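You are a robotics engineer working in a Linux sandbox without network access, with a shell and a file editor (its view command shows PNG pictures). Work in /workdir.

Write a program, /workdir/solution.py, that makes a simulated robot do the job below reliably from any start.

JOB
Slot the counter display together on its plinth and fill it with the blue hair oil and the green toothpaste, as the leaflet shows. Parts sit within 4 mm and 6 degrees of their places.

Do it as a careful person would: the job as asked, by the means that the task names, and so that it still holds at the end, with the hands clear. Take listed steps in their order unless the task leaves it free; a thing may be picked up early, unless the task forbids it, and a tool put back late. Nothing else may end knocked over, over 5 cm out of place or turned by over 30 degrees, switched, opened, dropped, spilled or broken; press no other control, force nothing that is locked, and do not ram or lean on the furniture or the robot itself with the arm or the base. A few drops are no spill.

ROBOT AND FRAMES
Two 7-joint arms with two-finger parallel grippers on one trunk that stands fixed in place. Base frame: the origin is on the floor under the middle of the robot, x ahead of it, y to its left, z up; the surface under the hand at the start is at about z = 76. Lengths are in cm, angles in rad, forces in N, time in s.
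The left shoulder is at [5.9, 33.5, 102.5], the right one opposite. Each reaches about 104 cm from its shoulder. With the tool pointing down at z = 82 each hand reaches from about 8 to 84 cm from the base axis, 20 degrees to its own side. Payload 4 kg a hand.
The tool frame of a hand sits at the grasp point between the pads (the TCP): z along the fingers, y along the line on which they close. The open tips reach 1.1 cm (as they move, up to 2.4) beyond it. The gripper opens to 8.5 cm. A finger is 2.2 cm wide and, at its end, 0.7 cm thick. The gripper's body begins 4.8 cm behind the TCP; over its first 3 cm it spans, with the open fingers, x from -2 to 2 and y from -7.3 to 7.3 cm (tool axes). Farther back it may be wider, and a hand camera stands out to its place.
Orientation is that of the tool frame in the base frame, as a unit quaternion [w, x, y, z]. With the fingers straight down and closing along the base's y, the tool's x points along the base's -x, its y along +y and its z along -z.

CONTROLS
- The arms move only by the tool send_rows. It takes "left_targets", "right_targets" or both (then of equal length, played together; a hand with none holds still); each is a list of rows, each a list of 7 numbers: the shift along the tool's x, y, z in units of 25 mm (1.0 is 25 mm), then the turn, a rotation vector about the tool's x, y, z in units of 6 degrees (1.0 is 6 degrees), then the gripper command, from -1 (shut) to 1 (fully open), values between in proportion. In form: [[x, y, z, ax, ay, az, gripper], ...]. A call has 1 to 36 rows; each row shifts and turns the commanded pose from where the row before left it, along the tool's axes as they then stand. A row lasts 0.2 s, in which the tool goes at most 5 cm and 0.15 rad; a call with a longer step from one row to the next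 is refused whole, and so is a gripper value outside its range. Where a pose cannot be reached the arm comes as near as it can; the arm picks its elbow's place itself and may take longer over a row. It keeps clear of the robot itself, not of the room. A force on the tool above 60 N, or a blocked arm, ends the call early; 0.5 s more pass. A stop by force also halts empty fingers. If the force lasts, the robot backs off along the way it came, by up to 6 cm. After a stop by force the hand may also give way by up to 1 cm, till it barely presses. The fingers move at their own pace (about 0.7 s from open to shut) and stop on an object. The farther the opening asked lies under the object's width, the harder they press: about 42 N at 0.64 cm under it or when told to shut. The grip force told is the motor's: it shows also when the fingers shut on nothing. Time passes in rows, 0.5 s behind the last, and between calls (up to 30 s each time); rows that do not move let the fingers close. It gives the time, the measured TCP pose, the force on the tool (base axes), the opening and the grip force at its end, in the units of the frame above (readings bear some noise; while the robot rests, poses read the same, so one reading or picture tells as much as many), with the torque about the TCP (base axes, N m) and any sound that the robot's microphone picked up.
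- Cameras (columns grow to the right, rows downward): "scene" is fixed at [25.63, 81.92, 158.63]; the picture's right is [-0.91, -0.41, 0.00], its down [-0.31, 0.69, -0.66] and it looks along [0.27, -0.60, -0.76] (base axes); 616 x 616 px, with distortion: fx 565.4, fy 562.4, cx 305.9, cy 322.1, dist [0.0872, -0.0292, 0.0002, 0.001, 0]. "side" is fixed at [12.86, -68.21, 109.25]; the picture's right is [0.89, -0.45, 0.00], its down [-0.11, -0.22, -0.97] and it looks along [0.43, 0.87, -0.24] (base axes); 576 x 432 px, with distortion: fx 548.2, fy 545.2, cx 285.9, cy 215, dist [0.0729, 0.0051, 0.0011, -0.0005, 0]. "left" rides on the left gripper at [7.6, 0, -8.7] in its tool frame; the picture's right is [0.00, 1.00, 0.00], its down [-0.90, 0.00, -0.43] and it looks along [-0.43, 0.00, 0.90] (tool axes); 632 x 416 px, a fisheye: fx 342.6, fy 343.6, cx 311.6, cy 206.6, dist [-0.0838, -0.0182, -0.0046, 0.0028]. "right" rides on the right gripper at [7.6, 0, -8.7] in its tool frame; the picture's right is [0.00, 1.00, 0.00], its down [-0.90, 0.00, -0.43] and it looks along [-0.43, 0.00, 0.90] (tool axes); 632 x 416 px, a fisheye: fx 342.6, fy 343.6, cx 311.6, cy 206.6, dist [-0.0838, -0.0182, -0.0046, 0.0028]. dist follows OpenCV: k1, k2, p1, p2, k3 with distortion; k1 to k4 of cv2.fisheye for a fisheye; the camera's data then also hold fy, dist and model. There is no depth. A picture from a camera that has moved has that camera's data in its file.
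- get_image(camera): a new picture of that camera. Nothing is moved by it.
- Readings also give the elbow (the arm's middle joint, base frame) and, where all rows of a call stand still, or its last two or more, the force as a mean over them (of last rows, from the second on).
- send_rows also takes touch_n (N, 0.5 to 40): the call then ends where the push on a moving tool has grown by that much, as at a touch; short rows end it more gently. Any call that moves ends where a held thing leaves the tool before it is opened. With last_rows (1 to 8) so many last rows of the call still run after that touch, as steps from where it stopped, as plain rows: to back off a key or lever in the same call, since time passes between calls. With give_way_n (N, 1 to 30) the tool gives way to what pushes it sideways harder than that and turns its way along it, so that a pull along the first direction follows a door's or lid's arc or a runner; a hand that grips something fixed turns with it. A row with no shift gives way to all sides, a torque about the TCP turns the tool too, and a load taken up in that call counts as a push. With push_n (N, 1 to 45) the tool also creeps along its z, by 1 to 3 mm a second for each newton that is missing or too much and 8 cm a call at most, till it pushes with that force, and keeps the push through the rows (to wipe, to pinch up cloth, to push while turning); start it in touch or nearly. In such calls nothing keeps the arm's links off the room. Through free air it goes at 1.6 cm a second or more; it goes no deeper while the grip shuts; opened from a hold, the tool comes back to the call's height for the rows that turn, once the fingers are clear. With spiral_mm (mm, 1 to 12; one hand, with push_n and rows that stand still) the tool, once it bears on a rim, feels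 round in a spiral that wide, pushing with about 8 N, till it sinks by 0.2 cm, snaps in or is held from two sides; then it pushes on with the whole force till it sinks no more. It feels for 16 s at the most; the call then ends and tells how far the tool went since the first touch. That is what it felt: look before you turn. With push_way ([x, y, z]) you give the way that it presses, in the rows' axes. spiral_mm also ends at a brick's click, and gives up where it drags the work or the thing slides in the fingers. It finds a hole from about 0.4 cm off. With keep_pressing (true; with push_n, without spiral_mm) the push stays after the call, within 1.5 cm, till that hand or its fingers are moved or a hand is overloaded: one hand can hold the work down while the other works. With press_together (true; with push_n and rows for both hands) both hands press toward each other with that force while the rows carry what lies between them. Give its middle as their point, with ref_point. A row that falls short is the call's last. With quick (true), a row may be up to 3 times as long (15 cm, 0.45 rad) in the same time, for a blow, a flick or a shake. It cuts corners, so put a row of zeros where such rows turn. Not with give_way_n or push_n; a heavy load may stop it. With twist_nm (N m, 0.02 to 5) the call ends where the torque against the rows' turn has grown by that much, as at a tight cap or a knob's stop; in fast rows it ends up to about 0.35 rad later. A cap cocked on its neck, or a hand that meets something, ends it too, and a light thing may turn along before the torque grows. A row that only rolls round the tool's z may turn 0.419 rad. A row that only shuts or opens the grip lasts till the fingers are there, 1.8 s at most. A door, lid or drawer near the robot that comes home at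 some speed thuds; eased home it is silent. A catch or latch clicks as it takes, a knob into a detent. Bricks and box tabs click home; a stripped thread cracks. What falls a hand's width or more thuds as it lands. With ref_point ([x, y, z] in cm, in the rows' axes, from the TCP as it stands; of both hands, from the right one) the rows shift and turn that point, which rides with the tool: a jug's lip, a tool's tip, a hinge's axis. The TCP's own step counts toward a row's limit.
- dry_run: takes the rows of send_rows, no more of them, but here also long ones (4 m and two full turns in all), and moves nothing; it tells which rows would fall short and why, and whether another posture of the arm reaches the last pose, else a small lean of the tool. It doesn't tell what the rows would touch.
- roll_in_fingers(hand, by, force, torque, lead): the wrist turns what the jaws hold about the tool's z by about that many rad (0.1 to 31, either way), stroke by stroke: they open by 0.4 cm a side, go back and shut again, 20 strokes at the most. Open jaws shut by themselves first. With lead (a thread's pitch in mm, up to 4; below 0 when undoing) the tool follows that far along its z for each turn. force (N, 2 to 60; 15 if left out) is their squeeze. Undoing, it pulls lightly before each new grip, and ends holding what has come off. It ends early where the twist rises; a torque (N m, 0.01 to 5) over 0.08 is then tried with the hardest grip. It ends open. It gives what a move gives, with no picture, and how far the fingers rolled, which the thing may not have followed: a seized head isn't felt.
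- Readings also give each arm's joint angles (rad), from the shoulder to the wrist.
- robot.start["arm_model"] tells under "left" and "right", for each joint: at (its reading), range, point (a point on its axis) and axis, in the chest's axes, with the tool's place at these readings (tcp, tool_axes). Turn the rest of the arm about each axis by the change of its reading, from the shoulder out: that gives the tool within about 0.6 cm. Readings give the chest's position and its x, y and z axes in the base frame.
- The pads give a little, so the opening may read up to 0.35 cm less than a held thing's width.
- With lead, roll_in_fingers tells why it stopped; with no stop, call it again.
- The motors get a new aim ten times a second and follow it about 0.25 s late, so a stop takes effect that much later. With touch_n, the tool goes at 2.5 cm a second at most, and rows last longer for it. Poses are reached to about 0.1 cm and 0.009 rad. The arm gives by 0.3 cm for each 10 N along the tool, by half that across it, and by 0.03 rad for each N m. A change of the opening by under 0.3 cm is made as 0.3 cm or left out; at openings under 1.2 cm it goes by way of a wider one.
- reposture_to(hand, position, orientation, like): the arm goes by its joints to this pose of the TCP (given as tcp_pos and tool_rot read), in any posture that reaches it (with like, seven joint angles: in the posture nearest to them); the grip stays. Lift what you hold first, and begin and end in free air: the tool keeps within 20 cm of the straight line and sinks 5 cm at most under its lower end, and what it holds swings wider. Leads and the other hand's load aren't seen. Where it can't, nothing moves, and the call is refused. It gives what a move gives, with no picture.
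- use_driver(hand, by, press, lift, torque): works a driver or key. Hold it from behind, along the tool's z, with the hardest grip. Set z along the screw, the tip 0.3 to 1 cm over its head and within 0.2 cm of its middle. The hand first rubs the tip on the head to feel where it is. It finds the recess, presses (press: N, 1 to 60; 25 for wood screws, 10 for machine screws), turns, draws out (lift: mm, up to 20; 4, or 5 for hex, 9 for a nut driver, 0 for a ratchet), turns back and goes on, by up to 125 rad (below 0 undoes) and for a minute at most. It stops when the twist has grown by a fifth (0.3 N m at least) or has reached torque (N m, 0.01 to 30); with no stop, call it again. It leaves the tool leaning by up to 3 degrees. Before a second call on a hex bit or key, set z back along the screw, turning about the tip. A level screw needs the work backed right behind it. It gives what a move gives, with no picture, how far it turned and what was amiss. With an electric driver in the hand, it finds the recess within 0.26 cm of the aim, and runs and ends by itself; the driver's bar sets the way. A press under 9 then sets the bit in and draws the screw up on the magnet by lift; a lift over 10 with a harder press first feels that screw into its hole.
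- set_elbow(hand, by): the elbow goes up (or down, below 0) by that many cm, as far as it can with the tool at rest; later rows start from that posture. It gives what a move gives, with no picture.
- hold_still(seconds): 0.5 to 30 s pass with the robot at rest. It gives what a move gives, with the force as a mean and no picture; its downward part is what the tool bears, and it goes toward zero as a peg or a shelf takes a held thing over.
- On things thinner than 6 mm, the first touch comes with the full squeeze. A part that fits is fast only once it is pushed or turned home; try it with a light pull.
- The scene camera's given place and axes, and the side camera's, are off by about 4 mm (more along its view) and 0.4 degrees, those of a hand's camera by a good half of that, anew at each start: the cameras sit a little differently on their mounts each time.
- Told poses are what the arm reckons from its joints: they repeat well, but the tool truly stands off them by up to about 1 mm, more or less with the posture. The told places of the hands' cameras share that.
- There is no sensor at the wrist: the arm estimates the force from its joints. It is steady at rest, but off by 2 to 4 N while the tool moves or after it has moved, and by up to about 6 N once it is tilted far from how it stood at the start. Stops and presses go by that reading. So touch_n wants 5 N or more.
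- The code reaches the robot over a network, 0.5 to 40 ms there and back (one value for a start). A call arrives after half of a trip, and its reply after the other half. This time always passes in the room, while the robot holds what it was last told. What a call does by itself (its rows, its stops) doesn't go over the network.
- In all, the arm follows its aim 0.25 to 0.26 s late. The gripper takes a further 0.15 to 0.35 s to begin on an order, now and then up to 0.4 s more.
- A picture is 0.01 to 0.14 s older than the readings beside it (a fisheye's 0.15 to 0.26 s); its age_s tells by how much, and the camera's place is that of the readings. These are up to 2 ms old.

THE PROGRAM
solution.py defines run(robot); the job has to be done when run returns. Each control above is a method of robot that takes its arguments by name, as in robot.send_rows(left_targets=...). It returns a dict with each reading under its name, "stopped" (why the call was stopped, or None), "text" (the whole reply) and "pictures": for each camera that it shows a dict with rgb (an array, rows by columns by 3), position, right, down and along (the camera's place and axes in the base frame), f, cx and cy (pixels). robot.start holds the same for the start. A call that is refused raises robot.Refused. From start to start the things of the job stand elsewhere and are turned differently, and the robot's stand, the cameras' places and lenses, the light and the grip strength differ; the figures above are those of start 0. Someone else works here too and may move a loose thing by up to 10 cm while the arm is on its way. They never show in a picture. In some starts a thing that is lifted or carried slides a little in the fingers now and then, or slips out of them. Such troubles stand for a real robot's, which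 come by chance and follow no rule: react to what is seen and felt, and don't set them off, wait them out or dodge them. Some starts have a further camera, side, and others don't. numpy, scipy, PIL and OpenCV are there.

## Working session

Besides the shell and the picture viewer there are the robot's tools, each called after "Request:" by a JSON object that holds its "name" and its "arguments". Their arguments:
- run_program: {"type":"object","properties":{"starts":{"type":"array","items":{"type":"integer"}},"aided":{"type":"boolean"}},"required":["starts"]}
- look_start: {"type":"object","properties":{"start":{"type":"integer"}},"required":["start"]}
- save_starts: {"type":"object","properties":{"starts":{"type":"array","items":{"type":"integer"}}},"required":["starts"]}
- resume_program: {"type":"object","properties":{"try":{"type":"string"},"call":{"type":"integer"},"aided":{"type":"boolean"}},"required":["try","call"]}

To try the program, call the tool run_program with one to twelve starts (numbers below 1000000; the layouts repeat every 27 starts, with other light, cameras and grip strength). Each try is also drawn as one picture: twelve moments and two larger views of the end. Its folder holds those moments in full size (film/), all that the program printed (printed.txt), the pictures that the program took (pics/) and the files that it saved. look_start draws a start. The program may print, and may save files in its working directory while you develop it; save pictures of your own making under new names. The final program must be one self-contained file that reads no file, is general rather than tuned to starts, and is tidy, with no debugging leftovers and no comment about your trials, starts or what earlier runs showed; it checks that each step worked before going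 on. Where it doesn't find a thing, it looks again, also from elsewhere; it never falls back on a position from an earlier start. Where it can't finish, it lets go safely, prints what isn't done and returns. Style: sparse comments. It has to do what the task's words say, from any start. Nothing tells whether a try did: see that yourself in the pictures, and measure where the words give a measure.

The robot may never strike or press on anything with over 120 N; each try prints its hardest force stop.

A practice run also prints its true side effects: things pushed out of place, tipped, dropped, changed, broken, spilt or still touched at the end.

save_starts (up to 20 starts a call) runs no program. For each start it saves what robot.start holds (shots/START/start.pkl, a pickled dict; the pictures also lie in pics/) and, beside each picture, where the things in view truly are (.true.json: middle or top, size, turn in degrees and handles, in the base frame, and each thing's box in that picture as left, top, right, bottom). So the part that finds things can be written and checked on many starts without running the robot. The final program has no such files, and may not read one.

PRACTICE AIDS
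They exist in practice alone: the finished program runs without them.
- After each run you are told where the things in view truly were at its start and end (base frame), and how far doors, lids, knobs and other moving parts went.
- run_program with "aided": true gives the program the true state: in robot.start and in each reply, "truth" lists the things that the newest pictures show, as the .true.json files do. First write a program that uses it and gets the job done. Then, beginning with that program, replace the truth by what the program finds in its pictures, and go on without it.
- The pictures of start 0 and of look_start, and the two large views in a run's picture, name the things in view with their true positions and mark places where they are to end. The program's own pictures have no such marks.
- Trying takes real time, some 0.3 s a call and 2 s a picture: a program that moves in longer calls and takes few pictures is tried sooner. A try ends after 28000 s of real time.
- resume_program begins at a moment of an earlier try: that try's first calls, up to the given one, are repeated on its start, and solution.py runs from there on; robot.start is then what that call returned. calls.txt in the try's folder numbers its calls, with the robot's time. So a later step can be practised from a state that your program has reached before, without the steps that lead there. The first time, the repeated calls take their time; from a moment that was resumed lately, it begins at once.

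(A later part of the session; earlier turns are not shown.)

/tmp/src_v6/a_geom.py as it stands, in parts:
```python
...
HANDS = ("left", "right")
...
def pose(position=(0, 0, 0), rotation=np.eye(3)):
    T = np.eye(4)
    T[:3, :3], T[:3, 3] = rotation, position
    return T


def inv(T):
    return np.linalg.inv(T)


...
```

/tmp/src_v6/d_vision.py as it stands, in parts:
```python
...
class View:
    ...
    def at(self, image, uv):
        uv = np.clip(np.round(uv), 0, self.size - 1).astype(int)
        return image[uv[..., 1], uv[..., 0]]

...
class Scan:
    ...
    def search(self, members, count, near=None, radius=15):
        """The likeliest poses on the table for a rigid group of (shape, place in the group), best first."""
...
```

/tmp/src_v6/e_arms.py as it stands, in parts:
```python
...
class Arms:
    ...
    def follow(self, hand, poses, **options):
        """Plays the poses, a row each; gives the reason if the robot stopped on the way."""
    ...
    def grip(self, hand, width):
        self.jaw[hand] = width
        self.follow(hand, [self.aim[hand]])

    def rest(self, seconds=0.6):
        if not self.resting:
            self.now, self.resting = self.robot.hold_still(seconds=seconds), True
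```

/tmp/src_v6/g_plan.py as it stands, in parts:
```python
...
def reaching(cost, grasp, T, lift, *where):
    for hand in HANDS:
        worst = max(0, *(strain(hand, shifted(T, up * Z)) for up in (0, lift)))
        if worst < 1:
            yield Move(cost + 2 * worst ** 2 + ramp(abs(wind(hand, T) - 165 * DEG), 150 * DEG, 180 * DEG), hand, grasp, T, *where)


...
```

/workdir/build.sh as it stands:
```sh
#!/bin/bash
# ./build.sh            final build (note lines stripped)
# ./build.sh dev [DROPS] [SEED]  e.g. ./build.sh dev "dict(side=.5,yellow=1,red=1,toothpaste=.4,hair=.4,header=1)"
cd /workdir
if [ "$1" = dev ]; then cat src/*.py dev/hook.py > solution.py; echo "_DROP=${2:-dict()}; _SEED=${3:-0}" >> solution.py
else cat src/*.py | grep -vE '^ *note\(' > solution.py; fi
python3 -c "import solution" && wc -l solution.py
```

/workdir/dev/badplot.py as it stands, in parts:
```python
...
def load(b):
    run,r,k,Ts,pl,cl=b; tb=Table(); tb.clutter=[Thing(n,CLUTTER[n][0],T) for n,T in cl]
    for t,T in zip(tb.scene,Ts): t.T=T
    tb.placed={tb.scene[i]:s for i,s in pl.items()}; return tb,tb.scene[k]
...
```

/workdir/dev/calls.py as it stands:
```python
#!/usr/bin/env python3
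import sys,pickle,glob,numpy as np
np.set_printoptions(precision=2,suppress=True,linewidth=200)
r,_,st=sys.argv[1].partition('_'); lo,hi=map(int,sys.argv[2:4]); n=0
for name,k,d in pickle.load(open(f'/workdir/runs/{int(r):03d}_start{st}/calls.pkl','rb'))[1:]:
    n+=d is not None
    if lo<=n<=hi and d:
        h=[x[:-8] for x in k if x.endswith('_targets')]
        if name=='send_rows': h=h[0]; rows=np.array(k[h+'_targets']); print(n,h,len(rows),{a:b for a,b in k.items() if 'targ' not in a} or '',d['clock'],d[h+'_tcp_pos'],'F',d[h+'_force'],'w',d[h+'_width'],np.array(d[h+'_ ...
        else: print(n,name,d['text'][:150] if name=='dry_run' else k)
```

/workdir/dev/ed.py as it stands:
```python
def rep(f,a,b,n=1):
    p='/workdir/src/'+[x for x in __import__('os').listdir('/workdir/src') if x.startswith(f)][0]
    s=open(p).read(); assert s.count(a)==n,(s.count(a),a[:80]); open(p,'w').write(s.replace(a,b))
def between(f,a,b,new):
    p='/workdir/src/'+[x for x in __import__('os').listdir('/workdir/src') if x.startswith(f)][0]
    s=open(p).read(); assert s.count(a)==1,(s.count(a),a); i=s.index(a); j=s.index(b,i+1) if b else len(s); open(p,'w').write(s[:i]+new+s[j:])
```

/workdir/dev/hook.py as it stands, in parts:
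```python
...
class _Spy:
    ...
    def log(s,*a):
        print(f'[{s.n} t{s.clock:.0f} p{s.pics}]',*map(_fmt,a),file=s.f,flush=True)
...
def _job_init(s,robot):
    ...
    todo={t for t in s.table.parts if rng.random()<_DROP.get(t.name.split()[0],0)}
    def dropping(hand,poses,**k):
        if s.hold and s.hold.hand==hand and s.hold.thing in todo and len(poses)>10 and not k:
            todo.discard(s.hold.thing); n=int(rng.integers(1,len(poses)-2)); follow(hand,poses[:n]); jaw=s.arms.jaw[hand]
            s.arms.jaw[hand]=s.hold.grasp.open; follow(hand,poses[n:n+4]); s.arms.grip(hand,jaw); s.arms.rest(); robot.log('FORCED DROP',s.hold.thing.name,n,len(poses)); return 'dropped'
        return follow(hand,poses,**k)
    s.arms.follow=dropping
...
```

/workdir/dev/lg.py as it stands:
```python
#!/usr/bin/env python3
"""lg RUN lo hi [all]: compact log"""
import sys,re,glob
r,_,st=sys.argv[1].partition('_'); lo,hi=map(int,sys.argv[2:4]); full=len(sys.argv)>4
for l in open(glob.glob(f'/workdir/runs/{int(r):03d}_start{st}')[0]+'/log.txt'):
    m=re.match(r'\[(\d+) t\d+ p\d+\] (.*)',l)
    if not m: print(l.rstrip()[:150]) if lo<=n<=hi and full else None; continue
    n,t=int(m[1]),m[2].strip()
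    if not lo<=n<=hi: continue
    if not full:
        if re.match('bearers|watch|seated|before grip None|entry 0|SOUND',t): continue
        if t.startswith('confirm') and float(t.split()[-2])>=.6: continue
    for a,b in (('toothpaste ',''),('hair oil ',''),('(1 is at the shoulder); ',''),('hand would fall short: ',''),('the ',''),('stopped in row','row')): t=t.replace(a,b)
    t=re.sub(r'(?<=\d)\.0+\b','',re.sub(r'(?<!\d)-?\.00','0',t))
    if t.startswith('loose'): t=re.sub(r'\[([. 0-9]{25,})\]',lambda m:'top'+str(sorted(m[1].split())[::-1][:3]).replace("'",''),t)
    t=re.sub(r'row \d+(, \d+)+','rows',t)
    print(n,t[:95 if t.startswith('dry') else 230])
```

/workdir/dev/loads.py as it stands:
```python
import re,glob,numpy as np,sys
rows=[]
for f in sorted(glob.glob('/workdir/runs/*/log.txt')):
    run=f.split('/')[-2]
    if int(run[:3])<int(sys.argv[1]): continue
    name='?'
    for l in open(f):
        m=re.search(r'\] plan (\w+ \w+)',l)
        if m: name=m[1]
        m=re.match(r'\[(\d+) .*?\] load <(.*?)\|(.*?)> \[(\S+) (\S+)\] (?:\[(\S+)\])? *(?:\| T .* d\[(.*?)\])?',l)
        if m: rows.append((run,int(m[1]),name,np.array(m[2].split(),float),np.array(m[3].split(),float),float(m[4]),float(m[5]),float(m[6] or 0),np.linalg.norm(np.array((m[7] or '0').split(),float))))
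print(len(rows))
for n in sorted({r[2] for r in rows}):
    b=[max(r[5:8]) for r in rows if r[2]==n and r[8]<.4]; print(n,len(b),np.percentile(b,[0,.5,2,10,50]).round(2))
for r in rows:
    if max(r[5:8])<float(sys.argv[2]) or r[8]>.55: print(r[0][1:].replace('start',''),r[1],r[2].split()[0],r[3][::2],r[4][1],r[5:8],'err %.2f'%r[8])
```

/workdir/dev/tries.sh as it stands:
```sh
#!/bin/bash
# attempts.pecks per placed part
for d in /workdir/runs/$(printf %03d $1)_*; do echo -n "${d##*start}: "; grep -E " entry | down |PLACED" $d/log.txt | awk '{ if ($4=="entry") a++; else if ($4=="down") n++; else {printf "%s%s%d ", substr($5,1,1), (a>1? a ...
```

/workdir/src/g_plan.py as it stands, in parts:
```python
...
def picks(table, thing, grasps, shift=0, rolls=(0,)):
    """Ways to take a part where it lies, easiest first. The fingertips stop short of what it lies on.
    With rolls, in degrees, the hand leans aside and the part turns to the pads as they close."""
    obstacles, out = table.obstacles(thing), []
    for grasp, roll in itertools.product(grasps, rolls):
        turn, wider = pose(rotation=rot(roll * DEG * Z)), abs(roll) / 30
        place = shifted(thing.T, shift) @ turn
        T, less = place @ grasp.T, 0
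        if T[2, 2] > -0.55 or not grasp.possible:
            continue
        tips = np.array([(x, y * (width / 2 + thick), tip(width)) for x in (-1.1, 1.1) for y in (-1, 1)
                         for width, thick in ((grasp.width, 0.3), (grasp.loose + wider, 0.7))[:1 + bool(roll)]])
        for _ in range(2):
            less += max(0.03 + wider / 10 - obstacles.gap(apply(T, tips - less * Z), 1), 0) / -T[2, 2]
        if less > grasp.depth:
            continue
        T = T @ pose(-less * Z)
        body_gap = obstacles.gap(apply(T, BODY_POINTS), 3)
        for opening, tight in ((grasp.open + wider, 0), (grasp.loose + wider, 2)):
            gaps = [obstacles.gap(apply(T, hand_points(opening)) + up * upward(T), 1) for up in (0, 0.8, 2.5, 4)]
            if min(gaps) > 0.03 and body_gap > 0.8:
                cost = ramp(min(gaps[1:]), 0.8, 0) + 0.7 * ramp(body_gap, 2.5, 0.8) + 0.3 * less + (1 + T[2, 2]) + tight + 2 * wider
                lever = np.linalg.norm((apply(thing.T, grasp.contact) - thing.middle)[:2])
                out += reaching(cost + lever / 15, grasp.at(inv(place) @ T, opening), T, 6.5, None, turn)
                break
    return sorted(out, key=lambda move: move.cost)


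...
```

```bash
cd /workdir; python3 dev/slides.py 28 | cut -c1-260; grep -B1 -A2 "lifted False" runs/028*/log.txt | cut -c6-190; bash dev/tries.sh 28; python3 dev/loads.py 28 .72 | tail -n +8; python3 dev/lg.py 28_53 176 290 | grep -v " dry " | cut -c1-170
```

```text
028_start17 417(+9) carton [-0.  -0.   0.3] F8
028_start20 
028_start21 56(+2) panel [0.3 0.  2. ] F32; 235(+2) carton [0.3 0.  1.3] F8; 420(+2) carton [ 0.  -0.   0.9] F9; 570(+15) bottle [ 0.2 -0.   0.3] F33; 690(+9) header [0.1 0.  0.3] F29
028_start25 287(+15) carton [0.  0.1 0.3] F7
028_start31 374(+2) carton [ 0.4 -0.   1.3] F7; 481(+9) bottle [ 0.  -0.   0.3] F16
028_start53 611(+9) bottle [ 0.1 -0.   0.3] F20; 663(+11) bottle [0.1 0.1 0.3] F19; 753(+9) bottle [ 0.1 -0.1  0.5] F20; 812(+22) header [-0.   0.   0.5] F22
028_start21/log.txt-[60 t123 p14] load <.51 .05 2.11|0.1 5.3 0.1> [.35 .99]  | T 56.6 46.3 89.3 y-73 t5 d[.09 .07 .05] 0.1
028_start21/log.txt:[60 t123 p14] lifted False 
028_start21/log.txt-[63 t132 p14] watch .40 
028_start21/log.txt-[65 t133 p15] load <.51 .01 2.18|0.4 5.2 0.2> [.30 .93]  | T 56.6 46.3 89.3 y-73 t5 d[.12 .07 -.03] -0.1

028_start21/log.txt-[239 t340 p71] load <.14 .06 1.51|-0.3 0.5 0.1> [.40 .57] [.95] | T 65.1 1.7 87.2 y-92 t0 d[.14 .05 -.09] 0.1
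028_start21/log.txt:[239 t340 p71] lifted False 
028_start21/log.txt-[242 t355 p71] watch .35 
028_start21/log.txt-[244 t356 p72] load <.18 .07 1.47|-0.2 0.3 0.2> [.55 .73] [.90] | T 65.1 1.7 87.2 y-92 t0 d[.11 .05 -.04] -0.0

028_start21/log.txt-[424 t630 p120] load <-.08 .05 1.07|-0.3 0.5 0.1> [.55 1.08]  | T 64.4 -17.5 87.6 y-92 t0 d[-.04 .05 -.08] -0.5
028_start21/log.txt:[424 t630 p120] lifted False 
028_start21/log.txt-[426 t636 p120] watch .36 
028_start21/log.txt-[428 t637 p121] load <-.01 .06 .99|-0.2 0.3 0.0> [.51 .96]  | T 64.4 -17.5 87.6 y-92 t0 d[-.04 -.00 .01] -0.5

028_start31/log.txt-[378 t557 p106] load <.27 .05 1.37|-0.0 1.0 0.1> [.58 .68] [.96] | T 66.2 -3.7 87.3 y-79 t0 d[.12 -.17 -.07] 0.5
028_start31/log.txt:[378 t557 p106] lifted False 
028_start31/log.txt-[381 t574 p106] watch .42 
028_start31/log.txt-[383 t575 p107] load <.35 .05 1.25|0.1 0.6 0.2> [.61 .98]  | T 66.2 -3.7 87.3 y-79 t1 d[.09 -.08 .02] 0.3
17: s1 s1 y1 r1 t1 t1 t1 t1 t1 h1 h1 h1 h1 h1 h1 
20: s1 s1 y1 r1 t1 t1 t1 t1 t2x2 h1 h1 h1 h1 h1 h1 
21: s1 s1 y1 r1 t1 t1 t1 t1 t1 h1 h1 h1 h1 h1 h1 
25: s1 s1 y1 r1 t1 t1 t1 t1 t1 h1 h1 h1 h1 h1 h1 
31: s1 s1 y3 r1 t1 t1 t1 t1 t1 h1 h1 h1 h1 h1 h1 
53: s1 s1 y1 r1 t1 t1 t1 t1 t1 h1 h1 h1 h1 h1 h1 
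176 plan red shelf left 0 .26 [0 -1.66 .25] [0 0 -1] 139.74 True
187 gripped 1.12 18.60 [1.10 -.80 -.60] | T 51.3 -14.1 77.9 y-87 t0 d[-.04 .04 .01] -0.6
188 STOPPED send_rows row 11 (left hand): held thing left tool; commanded pose is now measured one
189 TROUBLE red shelf slipped out of fingers
202 spot [46 -3 76]
206 spot [46 -3 76]
206 loose [46 -3 76] [.73 .70 .59] [.92 .92 .92] | T 46.2 -13.6 76.2 y-89 t0 d[-.08 .01 0] -0.1
217 plan red shelf left 0 .60 [0 1.66 .25] [0 0 -1] 141.59 True
222 way out [0 0 0] 0
227 gripped 0 15.10 [1.40 -1.10 2.50] | T 46.1 -13.6 76.2 y-89 t0 d[-.01 .04 .11] -0.1
229 TROUBLE fingers did not get hold of red shelf
242 spot [46 -3 76]
246 spot [46 -3 76]
246 loose [46 -3 76] [.73 .69] [.91 .91 .91] | T 46.2 -13.6 76.2 y-89 t0 d[-.04 .05 .05] 0
261 plan red shelf left 0 .60 [0 1.66 .25] [0 0 -1] 141.68 True
266 way out [0 0 0] 0
272 gripped 1.16 16 [-.10 -.40 .50] | T 46.1 -13.6 76.3 y-89 t0 d[.01 .03 -.01] -0
277 load <0 .05 -.04|0.1 0.6 0.6> [.99 .98]  | T 46.1 -13.6 82.8 y-89 t0 d[-.08 -.03 .01] -0.1
277 lifted True
286 load <.01 .07 -.03|-0 0.3 0.4> [.91 .88]  | T 54.9 19.2 85.8 y-16 t1 d[.05 -.07 .02] -0.3
287 entry None | T 55.2 20.2 83.4 y-16 t1 d[.02 -.03 .04] -0.2
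290 load <-.07 .02 -.02|-0.1 -0.2 -0.3> [1 .97]  | T 55.2 20.2 83.5 y-16 t1 d[.02 -.05 .05] -0.1
```

```bash
cd /workdir && python3 dev/calls.py 28_53 222 228 0 | cut -c1-110; python3 dev/calls.py 28_53 267 273 0 | cut -c1-110;  python3 dev/lg.py 28_53 222 272 all | grep -E "before grip|confirm red"; grep -c . runs/028_start53/log.txt; grep -E "^\[(20[6-9]|21[0-7]) " runs/028_start53/log.txt | cut -c1-150
```

```text
222 get_image {'camera': 'left'}
223 left 1  375.3 [44.42, -13.62, 84.02] F [0.7, -0.9, 0.0] w 2.12 [ 1.07  0.9   0.41  1.17 -0.35  1.14  0.9 ]
224 left 1  376.2 [44.45, -13.58, 82.49] F [-0.1, -0.6, -0.1] w 2.12 [ 1.07  0.92  0.4   1.18 -0.36  1.11  0.9
225 left 8 {'touch_n': 10} 378.3 [44.45, -13.58, 78.52] F [0.2, -1.6, -0.1] w 2.12 [ 1.07  0.98  0.4   1.21 -0
226 left 1  379.5 [44.46, -13.67, 78.79] F [-0.6, -0.7, 5.3] w 0.27 [ 1.07  0.97  0.4   1.21 -0.39  1.03  0.93
227 hold_still {'seconds': 0.6}
228 left 1  381.9 [44.44, -13.53, 78.57] F [-0.3, -1.2, 0.5] w 2.07 [ 1.07  0.97  0.4   1.21 -0.39  1.04  0.93
267 left 1  454.2 [44.41, -13.61, 83.91] F [-0.4, -1.6, -1.6] w 2.12 [ 1.08  0.9   0.41  1.18 -0.35  1.13  0.9
268 left 1  454.9 [44.44, -13.59, 82.52] F [0.2, -0.1, -0.8] w 2.12 [ 1.07  0.92  0.4   1.18 -0.36  1.12  0.9 
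269 left 8 {'touch_n': 10} 457.1 [44.38, -13.62, 78.48] F [0.1, -1.0, 1.4] w 2.12 [ 1.07  0.98  0.4   1.21 -0.
270 left 2  458.0 [44.49, -13.59, 78.5] F [-0.2, -0.1, 0.6] w 2.12 [ 1.07  0.98  0.4   1.21 -0.39  1.04  0.93]
271 left 1  459.1 [44.48, -13.58, 78.49] F [-0.4, -0.2, 1.0] w 1.16 [ 1.07  0.98  0.4   1.21 -0.39  1.04  0.93
272 hold_still {'seconds': 0.6}
273 left 11 {'touch_n': 20} 463.6 [44.44, -13.59, 85.05] F [-0.1, -0.3, -1.1] w 1.16 [ 1.07  0.89  0.41  1.15 
222 confirm red shelf 1 <-.03 .03 .06|0.1 0 -0> .83 349.96
222 confirm red shelf 1 <0 -.01 0|0.2 0.4 0> .83 350.04
225 before grip None <-.02 -.01 .02|0.1 0.1 0> | T 46.2 -13.6 76.2 y-89 t0 d[-.11 .04 .11] -0.1
266 confirm red shelf 1 <-.05 -.02 .04|0.1 0 -0.1> .83 349.10
266 confirm red shelf 1 <0 -.01 0|0.1 0.4 0> .84 348.20
270 before grip None <-.02 -.02 .02|-0 0.1 -0> | T 46.2 -13.6 76.2 y-89 t0 d[-.09 .03 .09] -0
376
[206 t342 p60] spot [46.00 -3.00 76.00] 
[206 t342 p60] loose [46.00 -3.00 76.00] [.73 .70 .59] [.92 .92 .92] | T 46.2 -13.6 76.2 y-89 t0 d[-.08 .01 -.00] -0.1
[216 t367 p62] confirm plinth 4 <-.04 .10 .00|0.1 -0.0 0.1> .88 2083.03 
[216 t367 p62] confirm yellow shelf 1 <-.03 .00 -.01|0.5 -0.0 -0.0> .84 967.68 
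[217 t367 p62] plan red shelf left 0 .60 [.00 1.66 .25] [-.00 .00 -1.00] 141.59 True 
```

```bash
cd /workdir && cat > /tmp/e1.py <<'EOF'
exec(open('/workdir/dev/ed.py').read())
rep('g_', '''                out += reaching(cost + lever / 15, grasp.at(inv(place) @ T, opening), T, 6.5, None, turn)''',
'''                T = T @ pose(min(less, 0.15) * Z)
                out += reaching(cost + lever / 15, grasp.at(inv(place) @ T, opening), T, 6.5, None, turn)''')
rep('g_', "The fingertips stop short of what it lies on.", "The fingertips just graze what it lies on.")
EOF
python3 /tmp/e1.py; cat > dev/slips.py <<'EOF'
exec(open('/workdir/dev/common.py').read())
import re
for f in sorted(glob.glob('/workdir/runs/*/calls.pkl')):
    if int(f.split('/')[-2][:3])<int(sys.argv[1]): continue
    calls=pickle.load(open(f,'rb')); g={}; n=0
    for name,k,c in calls:
        n+=name!='start' and c is not None
        if not c or 'left_tcp_pos' not in c: continue
        for h in HANDS:
            if c.get('stopped') and 'left the tool' in c['stopped'] and f'({h} hand)' in c['stopped'] and h in g:
                p,t,w,m=g[h]; print(f.split('/')[-2],n,f'+{n-m}','w%.1f'%w,re.search(r'row \d+',c['stopped'])[0],len(k[h+'_targets']),np.round(np.array(c[h+'_tcp_pos'])-p,0),'dt%.0f'%(c['clock']-t))
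            if c[h+'_grasp_force']>1.5 and c[h+'_width']>.2: g.setdefault(h,(np.array(c[h+'_tcp_pos']),c['clock'],c[h+'_width'],n))
            else: g.pop(h,None)
EOF
python3 dev/slips.py 8
```

```text
009_start2 159 +4 w1.2 row 14 18 [ 3. 25. 10.] dt6
010_start3 344 +5 w1.9 row 11 24 [-3.  8. 20.] dt6Traceback (most recent call last):
  File "/workdir/dev/slips.py", line 11, in <module>
    p,t,w,m=g[h]; print(f.split('/')[-2],n,f'+{n-m}','w%.1f'%w,re.search(r'row \d+',c['stopped'])[0],len(k[h+'_targets']),np.round(np.array(c[h+'_tcp_pos'])-p,0),'dt%.0f'%(c['clock']-t))
                                                                                                         ~^^^^^^^^^^^^^^
KeyError: 'right_targets'
```

```bash
cd /workdir && sed -i "s/len(k\[h+'_targets'\])/len(k.get(h+'_targets',[]))/" dev/slips.py && python3 dev/slips.py 8
```

```text
009_start2 159 +4 w1.2 row 14 18 [ 3. 25. 10.] dt6
010_start3 344 +5 w1.9 row 11 24 [-3.  8. 20.] dt6
011_start6 447 +2 w2.0 row 1 0 [-0.  0. -0.] dt2
014_start53 489 +5 w1.5 row 16 22 [-12.  25.  16.] dt7
014_start53 589 +5 w0.4 row 9 27 [ 0. -1. 20.] dt6
016_start21 432 +5 w1.9 row 5 24 [ 0.  0. 13.] dt5
016_start21 665 +2 w1.9 row 7 7 [0. 0. 4.] dt4
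017_start20 184 +2 w1.1 row 7 7 [0. 0. 4.] dt3
017_start20 329 +21 w1.9 row 14 24 [-20.  22.   5.] dt29
028_start53 188 +2 w1.1 row 11 11 [0. 0. 6.] dt4
```

```bash
cd /workdir && python3 - <<'EOF'
s=open('/workdir/dev/hook.py').read()
s=s.replace('''    def dropping(hand,poses,**k):
''','''    def dropping(hand,poses,**k):
        if s.hold and s.hold.thing in todo and k.get('touch_n')==20 and rng.random()<.3:
            todo.discard(s.hold.thing); n=int(rng.integers(5,len(poses)+1)); follow(hand,poses[:n],**k); jaw=s.arms.jaw[hand]
            s.arms.grip(hand,s.hold.grasp.open); follow(hand,poses[n:]); s.arms.grip(hand,jaw); s.arms.rest(); robot.log('FORCED DROP at lift',s.hold.thing.name,n); return None
''')
open('/workdir/dev/hook.py','w').write(s)
EOF
./build.sh dev "dict(side=.3,yellow=.4,red=.4,toothpaste=.3,hair=.3,header=.5)" 1
```

```text
2094 solution.py
```

Request:
{"name": "run_program", "arguments": {"starts": [111,113,114,115,116,119,122,124], "aided": true}}

```text
start 111: the program ran to its end; ended at 1604 s after 812 calls; force stops 0; side effects: none; picture: runs/029_start111/film.png
truly, at the start (base frame, cm): display plinth middle [48.0, 20.2, 77.1], turned -83.0 degrees; blue side panel middle [48.9, 49.7, 84.8], turned -106.0 degrees; blue side panel middle [46.7, 42.0, 84.8], turned -106.0 degrees; red shelf middle [39.2, -12.4, 77.8], turned -90.0 degrees; yellow shelf middle [46.8, -12.5, 77.8], turned -90.0 degrees; header card middle [32.3, 42.5, 80.2], turned -73.0 degrees; blue hair oil bottle middle [56.9, -1.7, 81.8], turned -91.0 degrees; green toothpaste carton middle [62.9, -1.8, 82.1], turned -91.0 degrees; blue hair oil bottle middle [56.8, -6.5, 81.8], turned -91.0 degrees; green toothpaste carton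 middle [62.8, -6.6, 82.1], turned -91.0 degrees; blue hair oil bottle middle [56.8, -11.3, 81.8], turned -91.0 degrees; green toothpaste carton middle [62.8, -11.4, 82.1], turned -91.0 degrees; blue hair oil bottle middle [56.7, -16.1, 81.8], turned -91.0 degrees; green toothpaste carton middle [62.7, -16.2, 82.1], turned -91.0 degrees; blue hair oil bottle middle [56.7, -20.9, 81.8], turned -91.0 degrees; green toothpaste carton middle [62.7, -21.0, 82.1], turned -91.0 degrees
truly, at the end (base frame, cm): display plinth middle [48.0, 20.2, 77.1], turned -83.0 degrees; blue side panel middle [46.8, 30.9, 84.8], turned -83.0 degrees; blue side panel middle [49.4, 9.5, 84.8], turned -83.0 degrees; red shelf middle [44.7, 19.9, 81.4], turned -84.0 degrees; yellow shelf middle [49.8, 20.4, 83.4], turned -83.0 degrees; header card middle [32.2, 42.5, 80.2], turned -74.0 degrees; blue hair oil bottle middle [37.4, 40.0, 77.2], turned -1.0 degrees; green toothpaste carton middle [49.0, 28.0, 83.7], turned -84.0 degrees; blue hair oil bottle middle [45.9, 27.6, 85.9], turned -84.0 degrees; green toothpaste carton middle [49.3, 24.0, 83.7], turned -84.0 degrees; blue hair oil bottle middle [56.8, -11.3, 81.8], turned -91.0 degrees; green toothpaste carton middle [49.8, 20.3, 83.7], turned -83.0 degrees; blue hair oil bottle middle [56.7, -16.1, 81.8], turned -91.0 degrees; green toothpaste carton middle [50.2, 16.5, 83.7], turned -83.0 degrees; blue hair oil bottle middle [56.7, -20.9, 81.8], turned -91.0 degrees; green toothpaste carton middle [50.7, 12.9, 83.7], turned -83.0 degrees
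261: the toothpaste carton slipped out of the fingers
517: the toothpaste carton slipped out of the fingers
674: the hair oil bottle slipped out of the fingers
714: the hair oil bottle slipped out of the fingers
748: the fingers did not get hold of the hair oil bottle
779: the fingers did not get hold of the hair oil bottle
810: the fingers did not get hold of the hair oil bottle
EXC ^^^^^^^^^^
  File "solution.py", line 2034, in note
    if _TR.count(_TR[-1])>=3+3*('no arm' in _TR[-1]) and 'slipped' not in _TR[-1]: raise RuntimeError('3 times')
                                                                                   ^^^^^^^^^^^^^^^^^^^^^^^^^^^^^
RuntimeError: 3 times

Stopped: 3 times. Not in place: hair oil bottle, hair oil bottle, hair oil bottle, hair oil bottle, hair oil bottle, header card.
placed 9 worst [.24 178.00]

start 113: the program ran to its end; ended at 1896 s after 990 calls; force stops 0; side effects: none; picture: runs/029_start113/film.png
truly, at the start (base frame, cm): display plinth middle [58.0, 27.3, 77.1], turned -103.0 degrees; blue side panel middle [59.8, 59.2, 84.8], turned -118.0 degrees; blue side panel middle [56.0, 52.2, 84.8], turned -118.0 degrees; red shelf middle [50.7, -6.5, 77.8], turned -95.0 degrees; yellow shelf middle [58.3, -7.2, 77.8], turned -95.0 degrees; header card middle [43.3, 54.2, 80.2], turned -85.0 degrees; blue hair oil bottle middle [68.0, 4.0, 81.8], turned -94.0 degrees; green toothpaste carton middle [74.0, 3.6, 82.1], turned -94.0 degrees; blue hair oil bottle middle [67.7, -0.8, 81.8], turned -94.0 degrees; green toothpaste carton middle [73.7, -1.2, 82.1], turned -94.0 degrees; blue hair oil bottle middle [67.3, -5.6, 81.8], turned -94.0 degrees; green toothpaste carton middle [73.3, -6.0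, 82.1], turned -94.0 degrees; blue hair oil bottle middle [67.0, -10.3, 81.8], turned -94.0 degrees; green toothpaste carton middle [73.0, -10.8, 82.1], turned -94.0 degrees; blue hair oil bottle middle [66.6, -15.1, 81.8], turned -94.0 degrees; green toothpaste carton middle [72.6, -15.6, 82.1], turned -94.0 degrees
truly, at the end (base frame, cm): display plinth middle [58.0, 27.3, 77.1], turned -103.0 degrees; blue side panel middle [60.4, 37.7, 84.8], turned -103.0 degrees; blue side panel middle [55.5, 16.7, 84.8], turned -103.0 degrees; red shelf middle [54.7, 28.1, 81.4], turned -103.0 degrees; yellow shelf middle [59.6, 26.9, 83.4], turned -103.0 degrees; header card middle [62.8, 26.0, 92.8], turned -103.0 degrees; blue hair oil bottle middle [56.5, 35.4, 83.4], turned 77.0 degrees; green toothpaste carton middle [61.4, 34.3, 83.7], turned -103.0 degrees; blue hair oil bottle middle [55.6, 31.8, 83.4], turned 76.0 degrees; green toothpaste carton middle [60.5, 30.6, 83.7], turned -103.0 degrees; blue hair oil bottle middle [54.7, 28.0, 83.4], turned 77.0 degrees; green toothpaste carton middle [58.8, 23.1, 83.7], turned -103.0 degrees; blue hair oil bottle middle [53.8, 24.4, 83.4], turned -103.0 degrees; green toothpaste carton middle [59.5, 26.8, 83.7], turned -103.0 degrees; blue hair oil bottle middle [52.9, 20.7, 83.4], turned -102.0 degrees; green toothpaste carton middle [57.9, 19.5, 83.7], turned -103.0 degrees
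460: the toothpaste carton slipped out of the fingers
560: the toothpaste carton slipped out of the fingers
905: the header card slipped out of the fingers
placed 15 worst [.23 1.00]

start 114: the program ran to its end; ended at 1767 s after 978 calls; force stops 0; side effects: none; picture: runs/029_start114/film.png
truly, at the start (base frame, cm): display plinth middle [41.1, 25.1, 77.1], turned -12.0 degrees; blue side panel middle [49.0, 52.8, 84.8], turned -97.0 degrees; blue side panel middle [48.0, 44.9, 84.8], turned -97.0 degrees; red shelf middle [38.1, -1.0, 77.8], turned -92.0 degrees; yellow shelf middle [45.7, -1.3, 77.8], turned -92.0 degrees; header card middle [32.9, 50.3, 80.2], turned -75.0 degrees; blue hair oil bottle middle [54.5, 4.6, 81.8], turned -87.0 degrees; green toothpaste carton middle [60.5, 5.0, 82.1], turned -87.0 degrees; blue hair oil bottle middle [54.8, -0.2, 81.8], turned -87.0 degrees; green toothpaste carton middle [60.8, 0.2, 82.1], turned -87.0 degrees; blue hair oil bottle middle [55.1, -5.0, 81.8], turned -87.0 degrees; green toothpaste carton middle [61.0, -4.6, 82.1], turned -87.0 degrees; blue hair oil bottle middle [55.3, -9.8, 81.8], turned -87.0 degrees; green toothpaste carton middle [61.3, -9.4, 82.1], turned -87.0 degrees; blue hair oil bottle middle [55.6, -14.5, 81.8], turned -87.0 degrees; green toothpaste carton middle [61.6, -14.2, 82.1], turned -87.0 degrees
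truly, at the end (base frame, cm): display plinth middle [40.8, 25.1, 77.1], turned -11.0 degrees; blue side panel middle [51.3, 23.0, 84.8], turned -11.0 degrees; blue side panel middle [30.1, 27.2, 84.8], turned -11.0 degrees; red shelf middle [40.0, 21.8, 81.4], turned -11.0 degrees; yellow shelf middle [41.1, 26.7, 83.4], turned -11.0 degrees; header card middle [41.7, 30.1, 92.8], turned 169.0 degrees; blue hair oil bottle middle [47.4, 20.4, 83.4], turned -11.0 degrees; green toothpaste carton middle [48.6, 25.2, 83.7], turned 168.0 degrees; blue hair oil bottle middle [43.7, 21.0, 83.4], turned -11.0 degrees; green toothpaste carton middle [44.8, 26.0, 83.7], turned -11.0 degrees; blue hair oil bottle middle [40.1, 21.7, 83.4], turned -11.0 degrees; green toothpaste carton middle [41.0, 26.7, 83.7], turned 169.0 degrees; blue hair oil bottle middle [36.3, 22.6, 83.4], turned -11.0 degrees; green toothpaste carton middle [37.3, 27.4, 83.7], turned 169.0 degrees; blue hair oil bottle middle [32.6, 23.2, 83.4], turned -12.0 degrees; green toothpaste carton middle [33.6, 28.2, 83.7], turned 169.0 degrees
274: the red shelf slipped out of the fingers
365: the toothpaste carton slipped out of the fingers
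789: the hair oil bottle slipped out of the fingers
825: the hair oil bottle slipped out of the fingers
placed 15 worst [.23 1.00]

start 115: the program ran to its end; ended at 1626 s after 821 calls; force stops 0; side effects: none; picture: runs/029_start115/film.png
truly, at the start (base frame, cm): display plinth middle [49.5, 20.2, 77.1], turned 31.0 degrees; blue side panel middle [51.2, 52.6, 84.8], turned -73.0 degrees; blue side panel middle [53.5, 45.0, 84.8], turned -73.0 degrees; red shelf middle [41.8, -14.5, 77.8], turned -88.0 degrees; yellow shelf middle [49.4, -14.2, 77.8], turned -88.0 degrees; header card middle [37.3, 48.4, 80.2], turned -95.0 degrees; blue hair oil bottle middle [60.9, -0.3, 81.8], turned -88.0 degrees; green toothpaste carton middle [66.9, -0.1, 82.1], turned -88.0 degrees; blue hair oil bottle middle [61.0, -5.1, 81.8], turned -88.0 degrees; green toothpaste carton middle [67.0, -4.9, 82.1], turned -88.0 degrees; blue hair oil bottle middle [61.2, -9.9, 81.8], turned -88.0 degrees; green toothpaste carton middle [67.2, -9.7, 82.1], turned -88.0 degrees; blue hair oil bottle middle [61.4, -14.7, 81.8], turned -88.0 degrees; green toothpaste carton middle [67.4, -14.5, 82.1], turned -88.0 degrees; blue hair oil bottle middle [61.5, -19.5, 81.8], turned -88.0 degrees; green toothpaste carton middle [67.5, -19.3, 82.1], turned -88.0 degrees
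truly, at the end (base frame, cm): display plinth middle [49.5, 20.2, 77.1], turned 31.0 degrees; blue side panel middle [58.8, 25.7, 84.8], turned -149.0 degrees; blue side panel middle [40.2, 14.7, 84.8], turned -149.0 degrees; red shelf middle [47.8, 23.0, 81.4], turned -149.0 degrees; yellow shelf middle [50.4, 18.8, 83.4], turned 31.0 degrees; header card middle [52.2, 15.8, 92.8], turned -149.0 degrees; blue hair oil bottle middle [54.3, 26.9, 83.4], turned -149.0 degrees; green toothpaste carton middle [56.9, 22.6, 83.7], turned -149.0 degrees; blue hair oil bottle middle [51.0, 24.9, 83.4], turned 31.0 degrees; green toothpaste carton middle [53.6, 20.7, 83.7], turned -149.0 degrees; blue hair oil bottle middle [47.8, 23.0, 83.4], turned 31.0 degrees; green toothpaste carton middle [50.3, 18.7, 83.7], turned -150.0 degrees; blue hair oil bottle middle [44.7, 21.1, 83.4], turned 31.0 degrees; green toothpaste carton middle [47.1, 16.8, 83.7], turned 31.0 degrees; blue hair oil bottle middle [41.3, 19.2, 83.4], turned 31.0 degrees; green toothpaste carton middle [43.8, 15.0, 83.7], turned 31.0 degrees
498: the hair oil bottle slipped out of the fingers
635: the hair oil bottle slipped out of the fingers
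placed 15 worst [.22 1.00]

start 116: the program ran to its end; ended at 1856 s after 1134 calls; force stops 0; side effects: none; picture: runs/029_start116/film.png
truly, at the start (base frame, cm): display plinth middle [61.0, 16.6, 77.1], turned -95.0 degrees; blue side panel middle [63.6, 51.1, 84.8], turned -112.0 degrees; blue side panel middle [60.6, 43.6, 84.8], turned -112.0 degrees; red shelf middle [51.1, -12.0, 77.8], turned -94.0 degrees; yellow shelf middle [58.7, -12.5, 77.8], turned -94.0 degrees; header card middle [47.5, 44.8, 80.2], turned -86.0 degrees; blue hair oil bottle middle [68.5, -5.4, 81.8], turned -90.0 degrees; green toothpaste carton middle [74.5, -5.3, 82.1], turned -90.0 degrees; blue hair oil bottle middle [68.6, -10.2, 81.8], turned -90.0 degrees; green toothpaste carton middle [74.6, -10.1, 82.1], turned -90.0 degrees; blue hair oil bottle middle [68.6, -15.0, 81.8], turned -90.0 degrees; green toothpaste carton middle [74.6, -14.9, 82.1], turned -90.0 degrees; blue hair oil bottle middle [68.6, -19.8, 81.8], turned -90.0 degrees; green toothpaste carton middle [74.6, -19.7, 82.1], turned -90.0 degrees; blue hair oil bottle middle [68.6, -24.6, 81.8], turned -90.0 degrees; green toothpaste carton middle [74.6, -24.5, 82.1], turned -90.0 degrees
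truly, at the end (base frame, cm): display plinth middle [60.9, 16.6, 77.1], turned -95.0 degrees; blue side panel middle [61.9, 27.3, 84.8], turned -95.0 degrees; blue side panel middle [59.8, 5.8, 84.8], turned -95.0 degrees; red shelf middle [57.5, 17.0, 81.4], turned 84.0 degrees; yellow shelf middle [62.5, 16.3, 83.4], turned -95.0 degrees; header card middle [65.9, 16.0, 92.8], turned -95.0 degrees; blue hair oil bottle middle [58.2, 24.4, 83.4], turned -95.0 degrees; green toothpaste carton middle [63.3, 23.9, 83.7], turned -95.0 degrees; blue hair oil bottle middle [57.9, 20.7, 83.4], turned 85.0 degrees; green toothpaste carton middle [62.8, 20.2, 83.7], turned -95.0 degrees; blue hair oil bottle middle [57.4, 16.9, 83.4], turned -95.0 degrees; green toothpaste carton middle [62.6, 16.3, 83.7], turned -95.0 degrees; blue hair oil bottle middle [57.2, 13.2, 83.4], turned -95.0 degrees; green toothpaste carton middle [62.2, 12.6, 83.7], turned -96.0 degrees; blue hair oil bottle middle [56.8, 9.4, 83.4], turned -95.0 degrees; green toothpaste carton middle [61.9, 8.8, 83.7], turned -95.0 degrees
235: the red shelf slipped out of the fingers
325: the toothpaste carton slipped out of the fingers
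441: the toothpaste carton slipped out of the fingers
627: the toothpaste carton slipped out of the fingers
820: the hair oil bottle slipped out of the fingers
placed 15 worst [.19 180.00]

start 119: the program did not end by itself; ended at 84 s after 44 calls; force stops 0; side effects: none; picture: runs/029_start119/film.png
truly, at the start (base frame, cm): display plinth middle [59.8, 10.0, 77.1], turned -109.0 degrees; blue side panel middle [62.8, 45.4, 84.8], turned -65.0 degrees; blue side panel middle [66.1, 38.1, 84.8], turned -65.0 degrees; red shelf middle [51.3, -20.1, 77.8], turned -79.0 degrees; yellow shelf middle [58.7, -18.7, 77.8], turned -79.0 degrees; header card middle [47.0, 41.3, 80.2], turned -91.0 degrees; blue hair oil bottle middle [70.8, -10.4, 81.8], turned -97.0 degrees; green toothpaste carton middle [76.8, -11.1, 82.1], turned -97.0 degrees; blue hair oil bottle middle [70.2, -15.1, 81.8], turned -97.0 degrees; green toothpaste carton middle [76.2, -15.9, 82.1], turned -97.0 degrees; blue hair oil bottle middle [69.6, -19.9, 81.8], turned -97.0 degrees; green toothpaste carton middle [75.6, -20.6, 82.1], turned -97.0 degrees; blue hair oil bottle middle [69.0, -24.6, 81.8], turned -97.0 degrees; green toothpaste carton middle [75.0, -25.4, 82.1], turned -97.0 degrees; blue hair oil bottle middle [68.4, -29.4, 81.8], turned -97.0 degrees; green toothpaste carton middle [74.4, -30.2, 82.1], turned -97.0 degrees
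truly, at the end (base frame, cm): display plinth middle [59.8, 10.0, 77.1], turned -109.0 degrees; blue side panel middle [62.8, 45.4, 84.8], turned -65.0 degrees; blue side panel middle [66.1, 38.1, 84.8], turned -65.0 degrees; red shelf middle [51.3, -20.1, 77.8], turned -79.0 degrees; yellow shelf middle [58.7, -18.7, 77.8], turned -79.0 degrees; header card middle [47.0, 41.3, 80.2], turned -91.0 degrees; blue hair oil bottle middle [70.8, -10.4, 81.8], turned -97.0 degrees; green toothpaste carton middle [76.8, -11.1, 82.1], turned -97.0 degrees; blue hair oil bottle middle [70.2, -15.1, 81.8], turned -97.0 degrees; green toothpaste carton middle [76.2, -15.9, 82.1], turned -97.0 degrees; blue hair oil bottle middle [69.6, -19.9, 81.8], turned -97.0 degrees; green toothpaste carton middle [75.6, -20.6, 82.1], turned -97.0 degrees; blue hair oil bottle middle [69.0, -24.6, 81.8], turned -97.0 degrees; green toothpaste carton middle [75.0, -25.4, 82.1], turned -97.0 degrees; blue hair oil bottle middle [68.4, -29.4, 81.8], turned -97.0 degrees; green toothpaste carton middle [74.4, -30.2, 82.1], turned -97.0 degrees

start 122: the program ran to its end; ended at 1001 s after 309 calls; force stops 0; side effects: cd front on the floor; picture: runs/029_start122/film.png
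truly, at the start (base frame, cm): display plinth middle [45.4, 21.5, 77.1], turned 28.0 degrees; blue side panel middle [51.6, 56.3, 84.8], turned -73.0 degrees; blue side panel middle [53.9, 48.7, 84.8], turned -73.0 degrees; red shelf middle [42.5, -7.0, 77.8], turned -83.0 degrees; yellow shelf middle [50.1, -6.1, 77.8], turned -83.0 degrees; header card middle [38.2, 52.1, 80.2], turned -76.0 degrees; blue hair oil bottle middle [60.2, 2.5, 81.8], turned -89.0 degrees; green toothpaste carton middle [66.2, 2.6, 82.1], turned -89.0 degrees; blue hair oil bottle middle [60.3, -2.3, 81.8], turned -89.0 degrees; green toothpaste carton middle [66.3, -2.2, 82.1], turned -89.0 degrees; blue hair oil bottle middle [60.4, -7.1, 81.8], turned -89.0 degrees; green toothpaste carton middle [66.4, -7.0, 82.1], turned -89.0 degrees; blue hair oil bottle middle [60.5, -11.9, 81.8], turned -89.0 degrees; green toothpaste carton middle [66.5, -11.8, 82.1], turned -89.0 degrees; blue hair oil bottle middle [60.7, -16.7, 81.8], turned -89.0 degrees; green toothpaste carton middle [66.7, -16.6, 82.1], turned -89.0 degrees
truly, at the end (base frame, cm): display plinth middle [45.4, 21.5, 77.1], turned 28.0 degrees; blue side panel middle [55.0, 26.6, 84.8], turned -152.0 degrees; blue side panel middle [35.8, 16.4, 84.8], turned -152.0 degrees; red shelf middle [-10.1, -46.6, 2.2], turned -138.0 degrees; yellow shelf middle [46.2, 20.1, 83.4], turned 28.0 degrees; header card middle [38.2, 52.1, 80.2], turned -76.0 degrees; blue hair oil bottle middle [60.2, 2.5, 81.8], turned -89.0 degrees; green toothpaste carton middle [66.2, 2.6, 82.1], turned -89.0 degrees; blue hair oil bottle middle [60.3, -2.3, 81.8], turned -89.0 degrees; green toothpaste carton middle [66.3, -2.2, 82.1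], turned -89.0 degrees; blue hair oil bottle middle [60.4, -7.1, 81.8], turned -89.0 degrees; green toothpaste carton middle [66.4, -7.0, 82.1], turned -89.0 degrees; blue hair oil bottle middle [60.5, -11.9, 81.8], turned -89.0 degrees; green toothpaste carton middle [66.5, -11.8, 82.1], turned -89.0 degrees; blue hair oil bottle middle [60.7, -16.7, 81.8], turned -89.0 degrees; green toothpaste carton middle [66.7, -16.6, 82.1], turned -89.0 degrees
208: the red shelf slipped out of the fingers
241: could not find the red shelf
274: could not find the red shelf
307: could not find the red shelf
EXC ^^^^^^^^^^
  File "solution.py", line 2034, in note
    if _TR.count(_TR[-1])>=3+3*('no arm' in _TR[-1]) and 'slipped' not in _TR[-1]: raise RuntimeError('3 times')
                                                                                   ^^^^^^^^^^^^^^^^^^^^^^^^^^^^^
RuntimeError: 3 times

Stopped: 3 times. Not in place: red shelf, toothpaste carton, toothpaste carton, toothpaste carton, toothpaste carton, toothpaste carton, hair oil bottle, hair oil bottle, hair oil bottle, hair oil bottle, hair oil bottle, header card.
placed 3 worst [.11 .00]

start 124: the program did not end by itself; ended at 83 s after 44 calls; force stops 0; side effects: none; picture: runs/029_start124/film.png
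truly, at the start (base frame, cm): display plinth middle [45.9, 24.9, 77.1], turned 153.0 degrees; blue side panel middle [56.3, 51.9, 84.8], turned -98.0 degrees; blue side panel middle [55.2, 44.0, 84.8], turned -98.0 degrees; red shelf middle [40.9, -5.0, 77.8], turned -90.0 degrees; yellow shelf middle [48.5, -5.0, 77.8], turned -90.0 degrees; header card middle [39.7, 51.8, 80.2], turned -76.0 degrees; blue hair oil bottle middle [59.3, 2.4, 81.8], turned -72.0 degrees; green toothpaste carton middle [65.0, 4.3, 82.1], turned -72.0 degrees; blue hair oil bottle middle [60.8, -2.1, 81.8], turned -72.0 degrees; green toothpaste carton middle [66.5, -0.3, 82.1], turned -72.0 degrees; blue hair oil bottle middle [62.3, -6.7, 81.8], turned -72.0 degrees; green toothpaste carton middle [68.0, -4.8, 82.1], turned -72.0 degrees; blue hair oil bottle middle [63.8, -11.3, 81.8], turned -72.0 degrees; green toothpaste carton middle [69.5, -9.4, 82.1], turned -72.0 degrees; blue hair oil bottle middle [65.3, -15.8, 81.8], turned -72.0 degrees; green toothpaste carton middle [71.0, -13.9, 82.1], turned -72.0 degrees
truly, at the end (base frame, cm): display plinth middle [45.9, 24.9, 77.1], turned 153.0 degrees; blue side panel middle [56.3, 51.9, 84.8], turned -98.0 degrees; blue side panel middle [55.2, 44.0, 84.8], turned -98.0 degrees; red shelf middle [40.9, -5.0, 77.8], turned -90.0 degrees; yellow shelf middle [48.5, -5.0, 77.8], turned -90.0 degrees; header card middle [39.7, 51.8, 80.2], turned -76.0 degrees; blue hair oil bottle middle [59.3, 2.4, 81.8], turned -72.0 degrees; green toothpaste carton middle [65.0, 4.3, 82.1], turned -72.0 degrees; blue hair oil bottle middle [60.8, -2.1, 81.8], turned -72.0 degrees; green toothpaste carton middle [66.5, -0.3, 82.1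], turned -72.0 degrees; blue hair oil bottle middle [62.3, -6.7, 81.8], turned -72.0 degrees; green toothpaste carton middle [68.0, -4.8, 82.1], turned -72.0 degrees; blue hair oil bottle middle [63.8, -11.3, 81.8], turned -72.0 degrees; green toothpaste carton middle [69.5, -9.4, 82.1], turned -72.0 degrees; blue hair oil bottle middle [65.3, -15.8, 81.8], turned -72.0 degrees; green toothpaste carton middle [71.0, -13.9, 82.1], turned -72.0 degrees
```

```bash
cd /workdir; for s in 119 124; do ls -la runs/029_start$s | head -12; cat runs/029_start$s/printed.txt; tail -n 6 runs/029_start$s/log.txt; tail -n 2 runs/029_start$s/calls.txt; done; grep -E "^\[4[3-6] " runs/029_start113/log.txt | cut -c1-120; free -m; cat /sys/fs/cgroup/memory.max /sys/fs/cgroup/memory.events /sys/fs/cgroup/memory.peak 2>/dev/null; df -h /tmp /workdir; ps aux --sort=-rss | head -5 | cut -c1-160; dmesg 2>/dev/null | tail -5
```

```text
total 1388
drwxr-xr-x  4 agent agent    4096 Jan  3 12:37 .
drwxr-xr-x 93 agent agent    4096 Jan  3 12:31 ..
-rw-r--r--  1 agent agent     849 Jan  1  1970 calls.txt
drwxr-xr-x  2 agent agent    4096 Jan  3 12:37 film
-rw-r--r--  1 agent agent 1278279 Jan  1  1970 film.png
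-rw-r--r--  1 agent agent     821 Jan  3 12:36 log.txt
drwxr-xr-x  2 agent agent    4096 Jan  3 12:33 pics
-rw-r--r--  1 agent agent       0 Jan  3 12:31 printed.txt
-rw-r--r--  1 agent agent  112369 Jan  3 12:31 solution.py
[44 t84 p10]    plinth | T 59.8 10.0 77.1 y-109 t0 d[.07 .03 -.05] 0.4
[44 t84 p10]    side panel | T 62.8 45.4 84.8 y-65 t0 d[.04 .12 .02] -0.4
[44 t84 p10]    red shelf | T 51.3 -20.1 77.8 y-79 t0 d[-.10 -.11 .08] -0.3
[44 t84 p10]    header card | T 47.0 41.3 80.2 y-91 t0 d[-.04 .22 -.01] -0.3
[44 t84 p10]    toothpaste carton | T 76.8 -11.1 82.1 y-97 t0 d[-.03 -.10 .05] -0.3
[44 t84 p10] clutter leaflet .66 [78.00 11.00] 4.00 
43 76.2 s dry_run
44 83.8 s send_rows
total 1464
drwxr-xr-x  4 agent agent    4096 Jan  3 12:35 .
drwxr-xr-x 93 agent agent    4096 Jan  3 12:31 ..
-rw-r--r--  1 agent agent     849 Jan  1  1970 calls.txt
drwxr-xr-x  2 agent agent    4096 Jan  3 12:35 film
-rw-r--r--  1 agent agent 1358464 Jan  1  1970 film.png
-rw-r--r--  1 agent agent     811 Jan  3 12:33 log.txt
drwxr-xr-x  2 agent agent    4096 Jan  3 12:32 pics
-rw-r--r--  1 agent agent       0 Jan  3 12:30 printed.txt
-rw-r--r--  1 agent agent  112369 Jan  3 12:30 solution.py
[44 t83 p10]    plinth | T 45.9 24.9 77.1 y153 t0 d[.05 .05 -.06] 0.0
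[44 t83 p10]    side panel | T 56.3 51.9 84.8 y-98 t0 d[.05 .20 .08] 0.4
[44 t83 p10]    red shelf | T 40.9 -5.0 77.8 y-90 t0 d[.05 -.06 .05] 0.3
[44 t83 p10]    header card | T 39.7 51.8 80.2 y-76 t0 d[-.01 .18 -.00] -0.1
[44 t83 p10]    toothpaste carton | T 65.0 4.3 82.1 y-72 t0 d[.08 -.05 .03] 0.2
[44 t83 p10] clutter leaflet .71 [68.00 26.00] 4.00 
43 75.2 s dry_run
44 82.7 s send_rows
[46 t87 p10] calibrated 39 [.95 .88 .86 .88 .80] 
[46 t87 p10]    plinth | T 58.0 27.3 77.1 y-103 t0 d[-.01 .06 .01] -0.2
[46 t87 p10]    side panel | T 59.8 59.2 84.8 y-118 t0 d[.04 .25 .08] -0.5
[46 t87 p10]    red shelf | T 50.7 -6.5 77.8 y-95 t0 d[.02 -.05 .08] -0.3
[46 t87 p10]    header card | T 43.3 54.2 80.2 y-85 t0 d[-.02 .21 .02] -0.2
[46 t87 p10]    toothpaste carton | T 74.0 3.6 82.1 y-94 t0 d[.04 -.08 .04] -0.4
[46 t87 p10] clutter leaflet .55 [73.00 26.00] 4.00 
[46 t87 p10] clutter spray bottle .35 [81.00 15.50] 20.00 
[46 t87 p10] clutter tape dispenser .78 [69.50 -30.00] 168.00 
               total        used        free      shared  buff/cache   available
Mem:            3984         333        3698          13         152        3651
Swap:              0           0           0
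Filesystem      Size  Used Avail Use% Mounted on
/dev/vda        252G  7.0G   75G   9% /
/dev/vda        252G  7.0G   75G   9% /
USER       PID %CPU %MEM    VSZ   RSS TTY      STAT START   TIME COMMAND
root         1  0.6  0.3  66628 14332 ?        S<Ll Jan02   5:18 /process_api --firecracker-init --addr 0.0.0.0:2024 --max-ws-buffer-size 32768 --block-local-co
agent    32260  0.0  0.1   7112  4232 ?        R    13:23   0:00 ps aux --sort=-rss
agent    32262  0.0  0.0   7696  3356 ?        S    13:23   0:00 cut -c1-160
```

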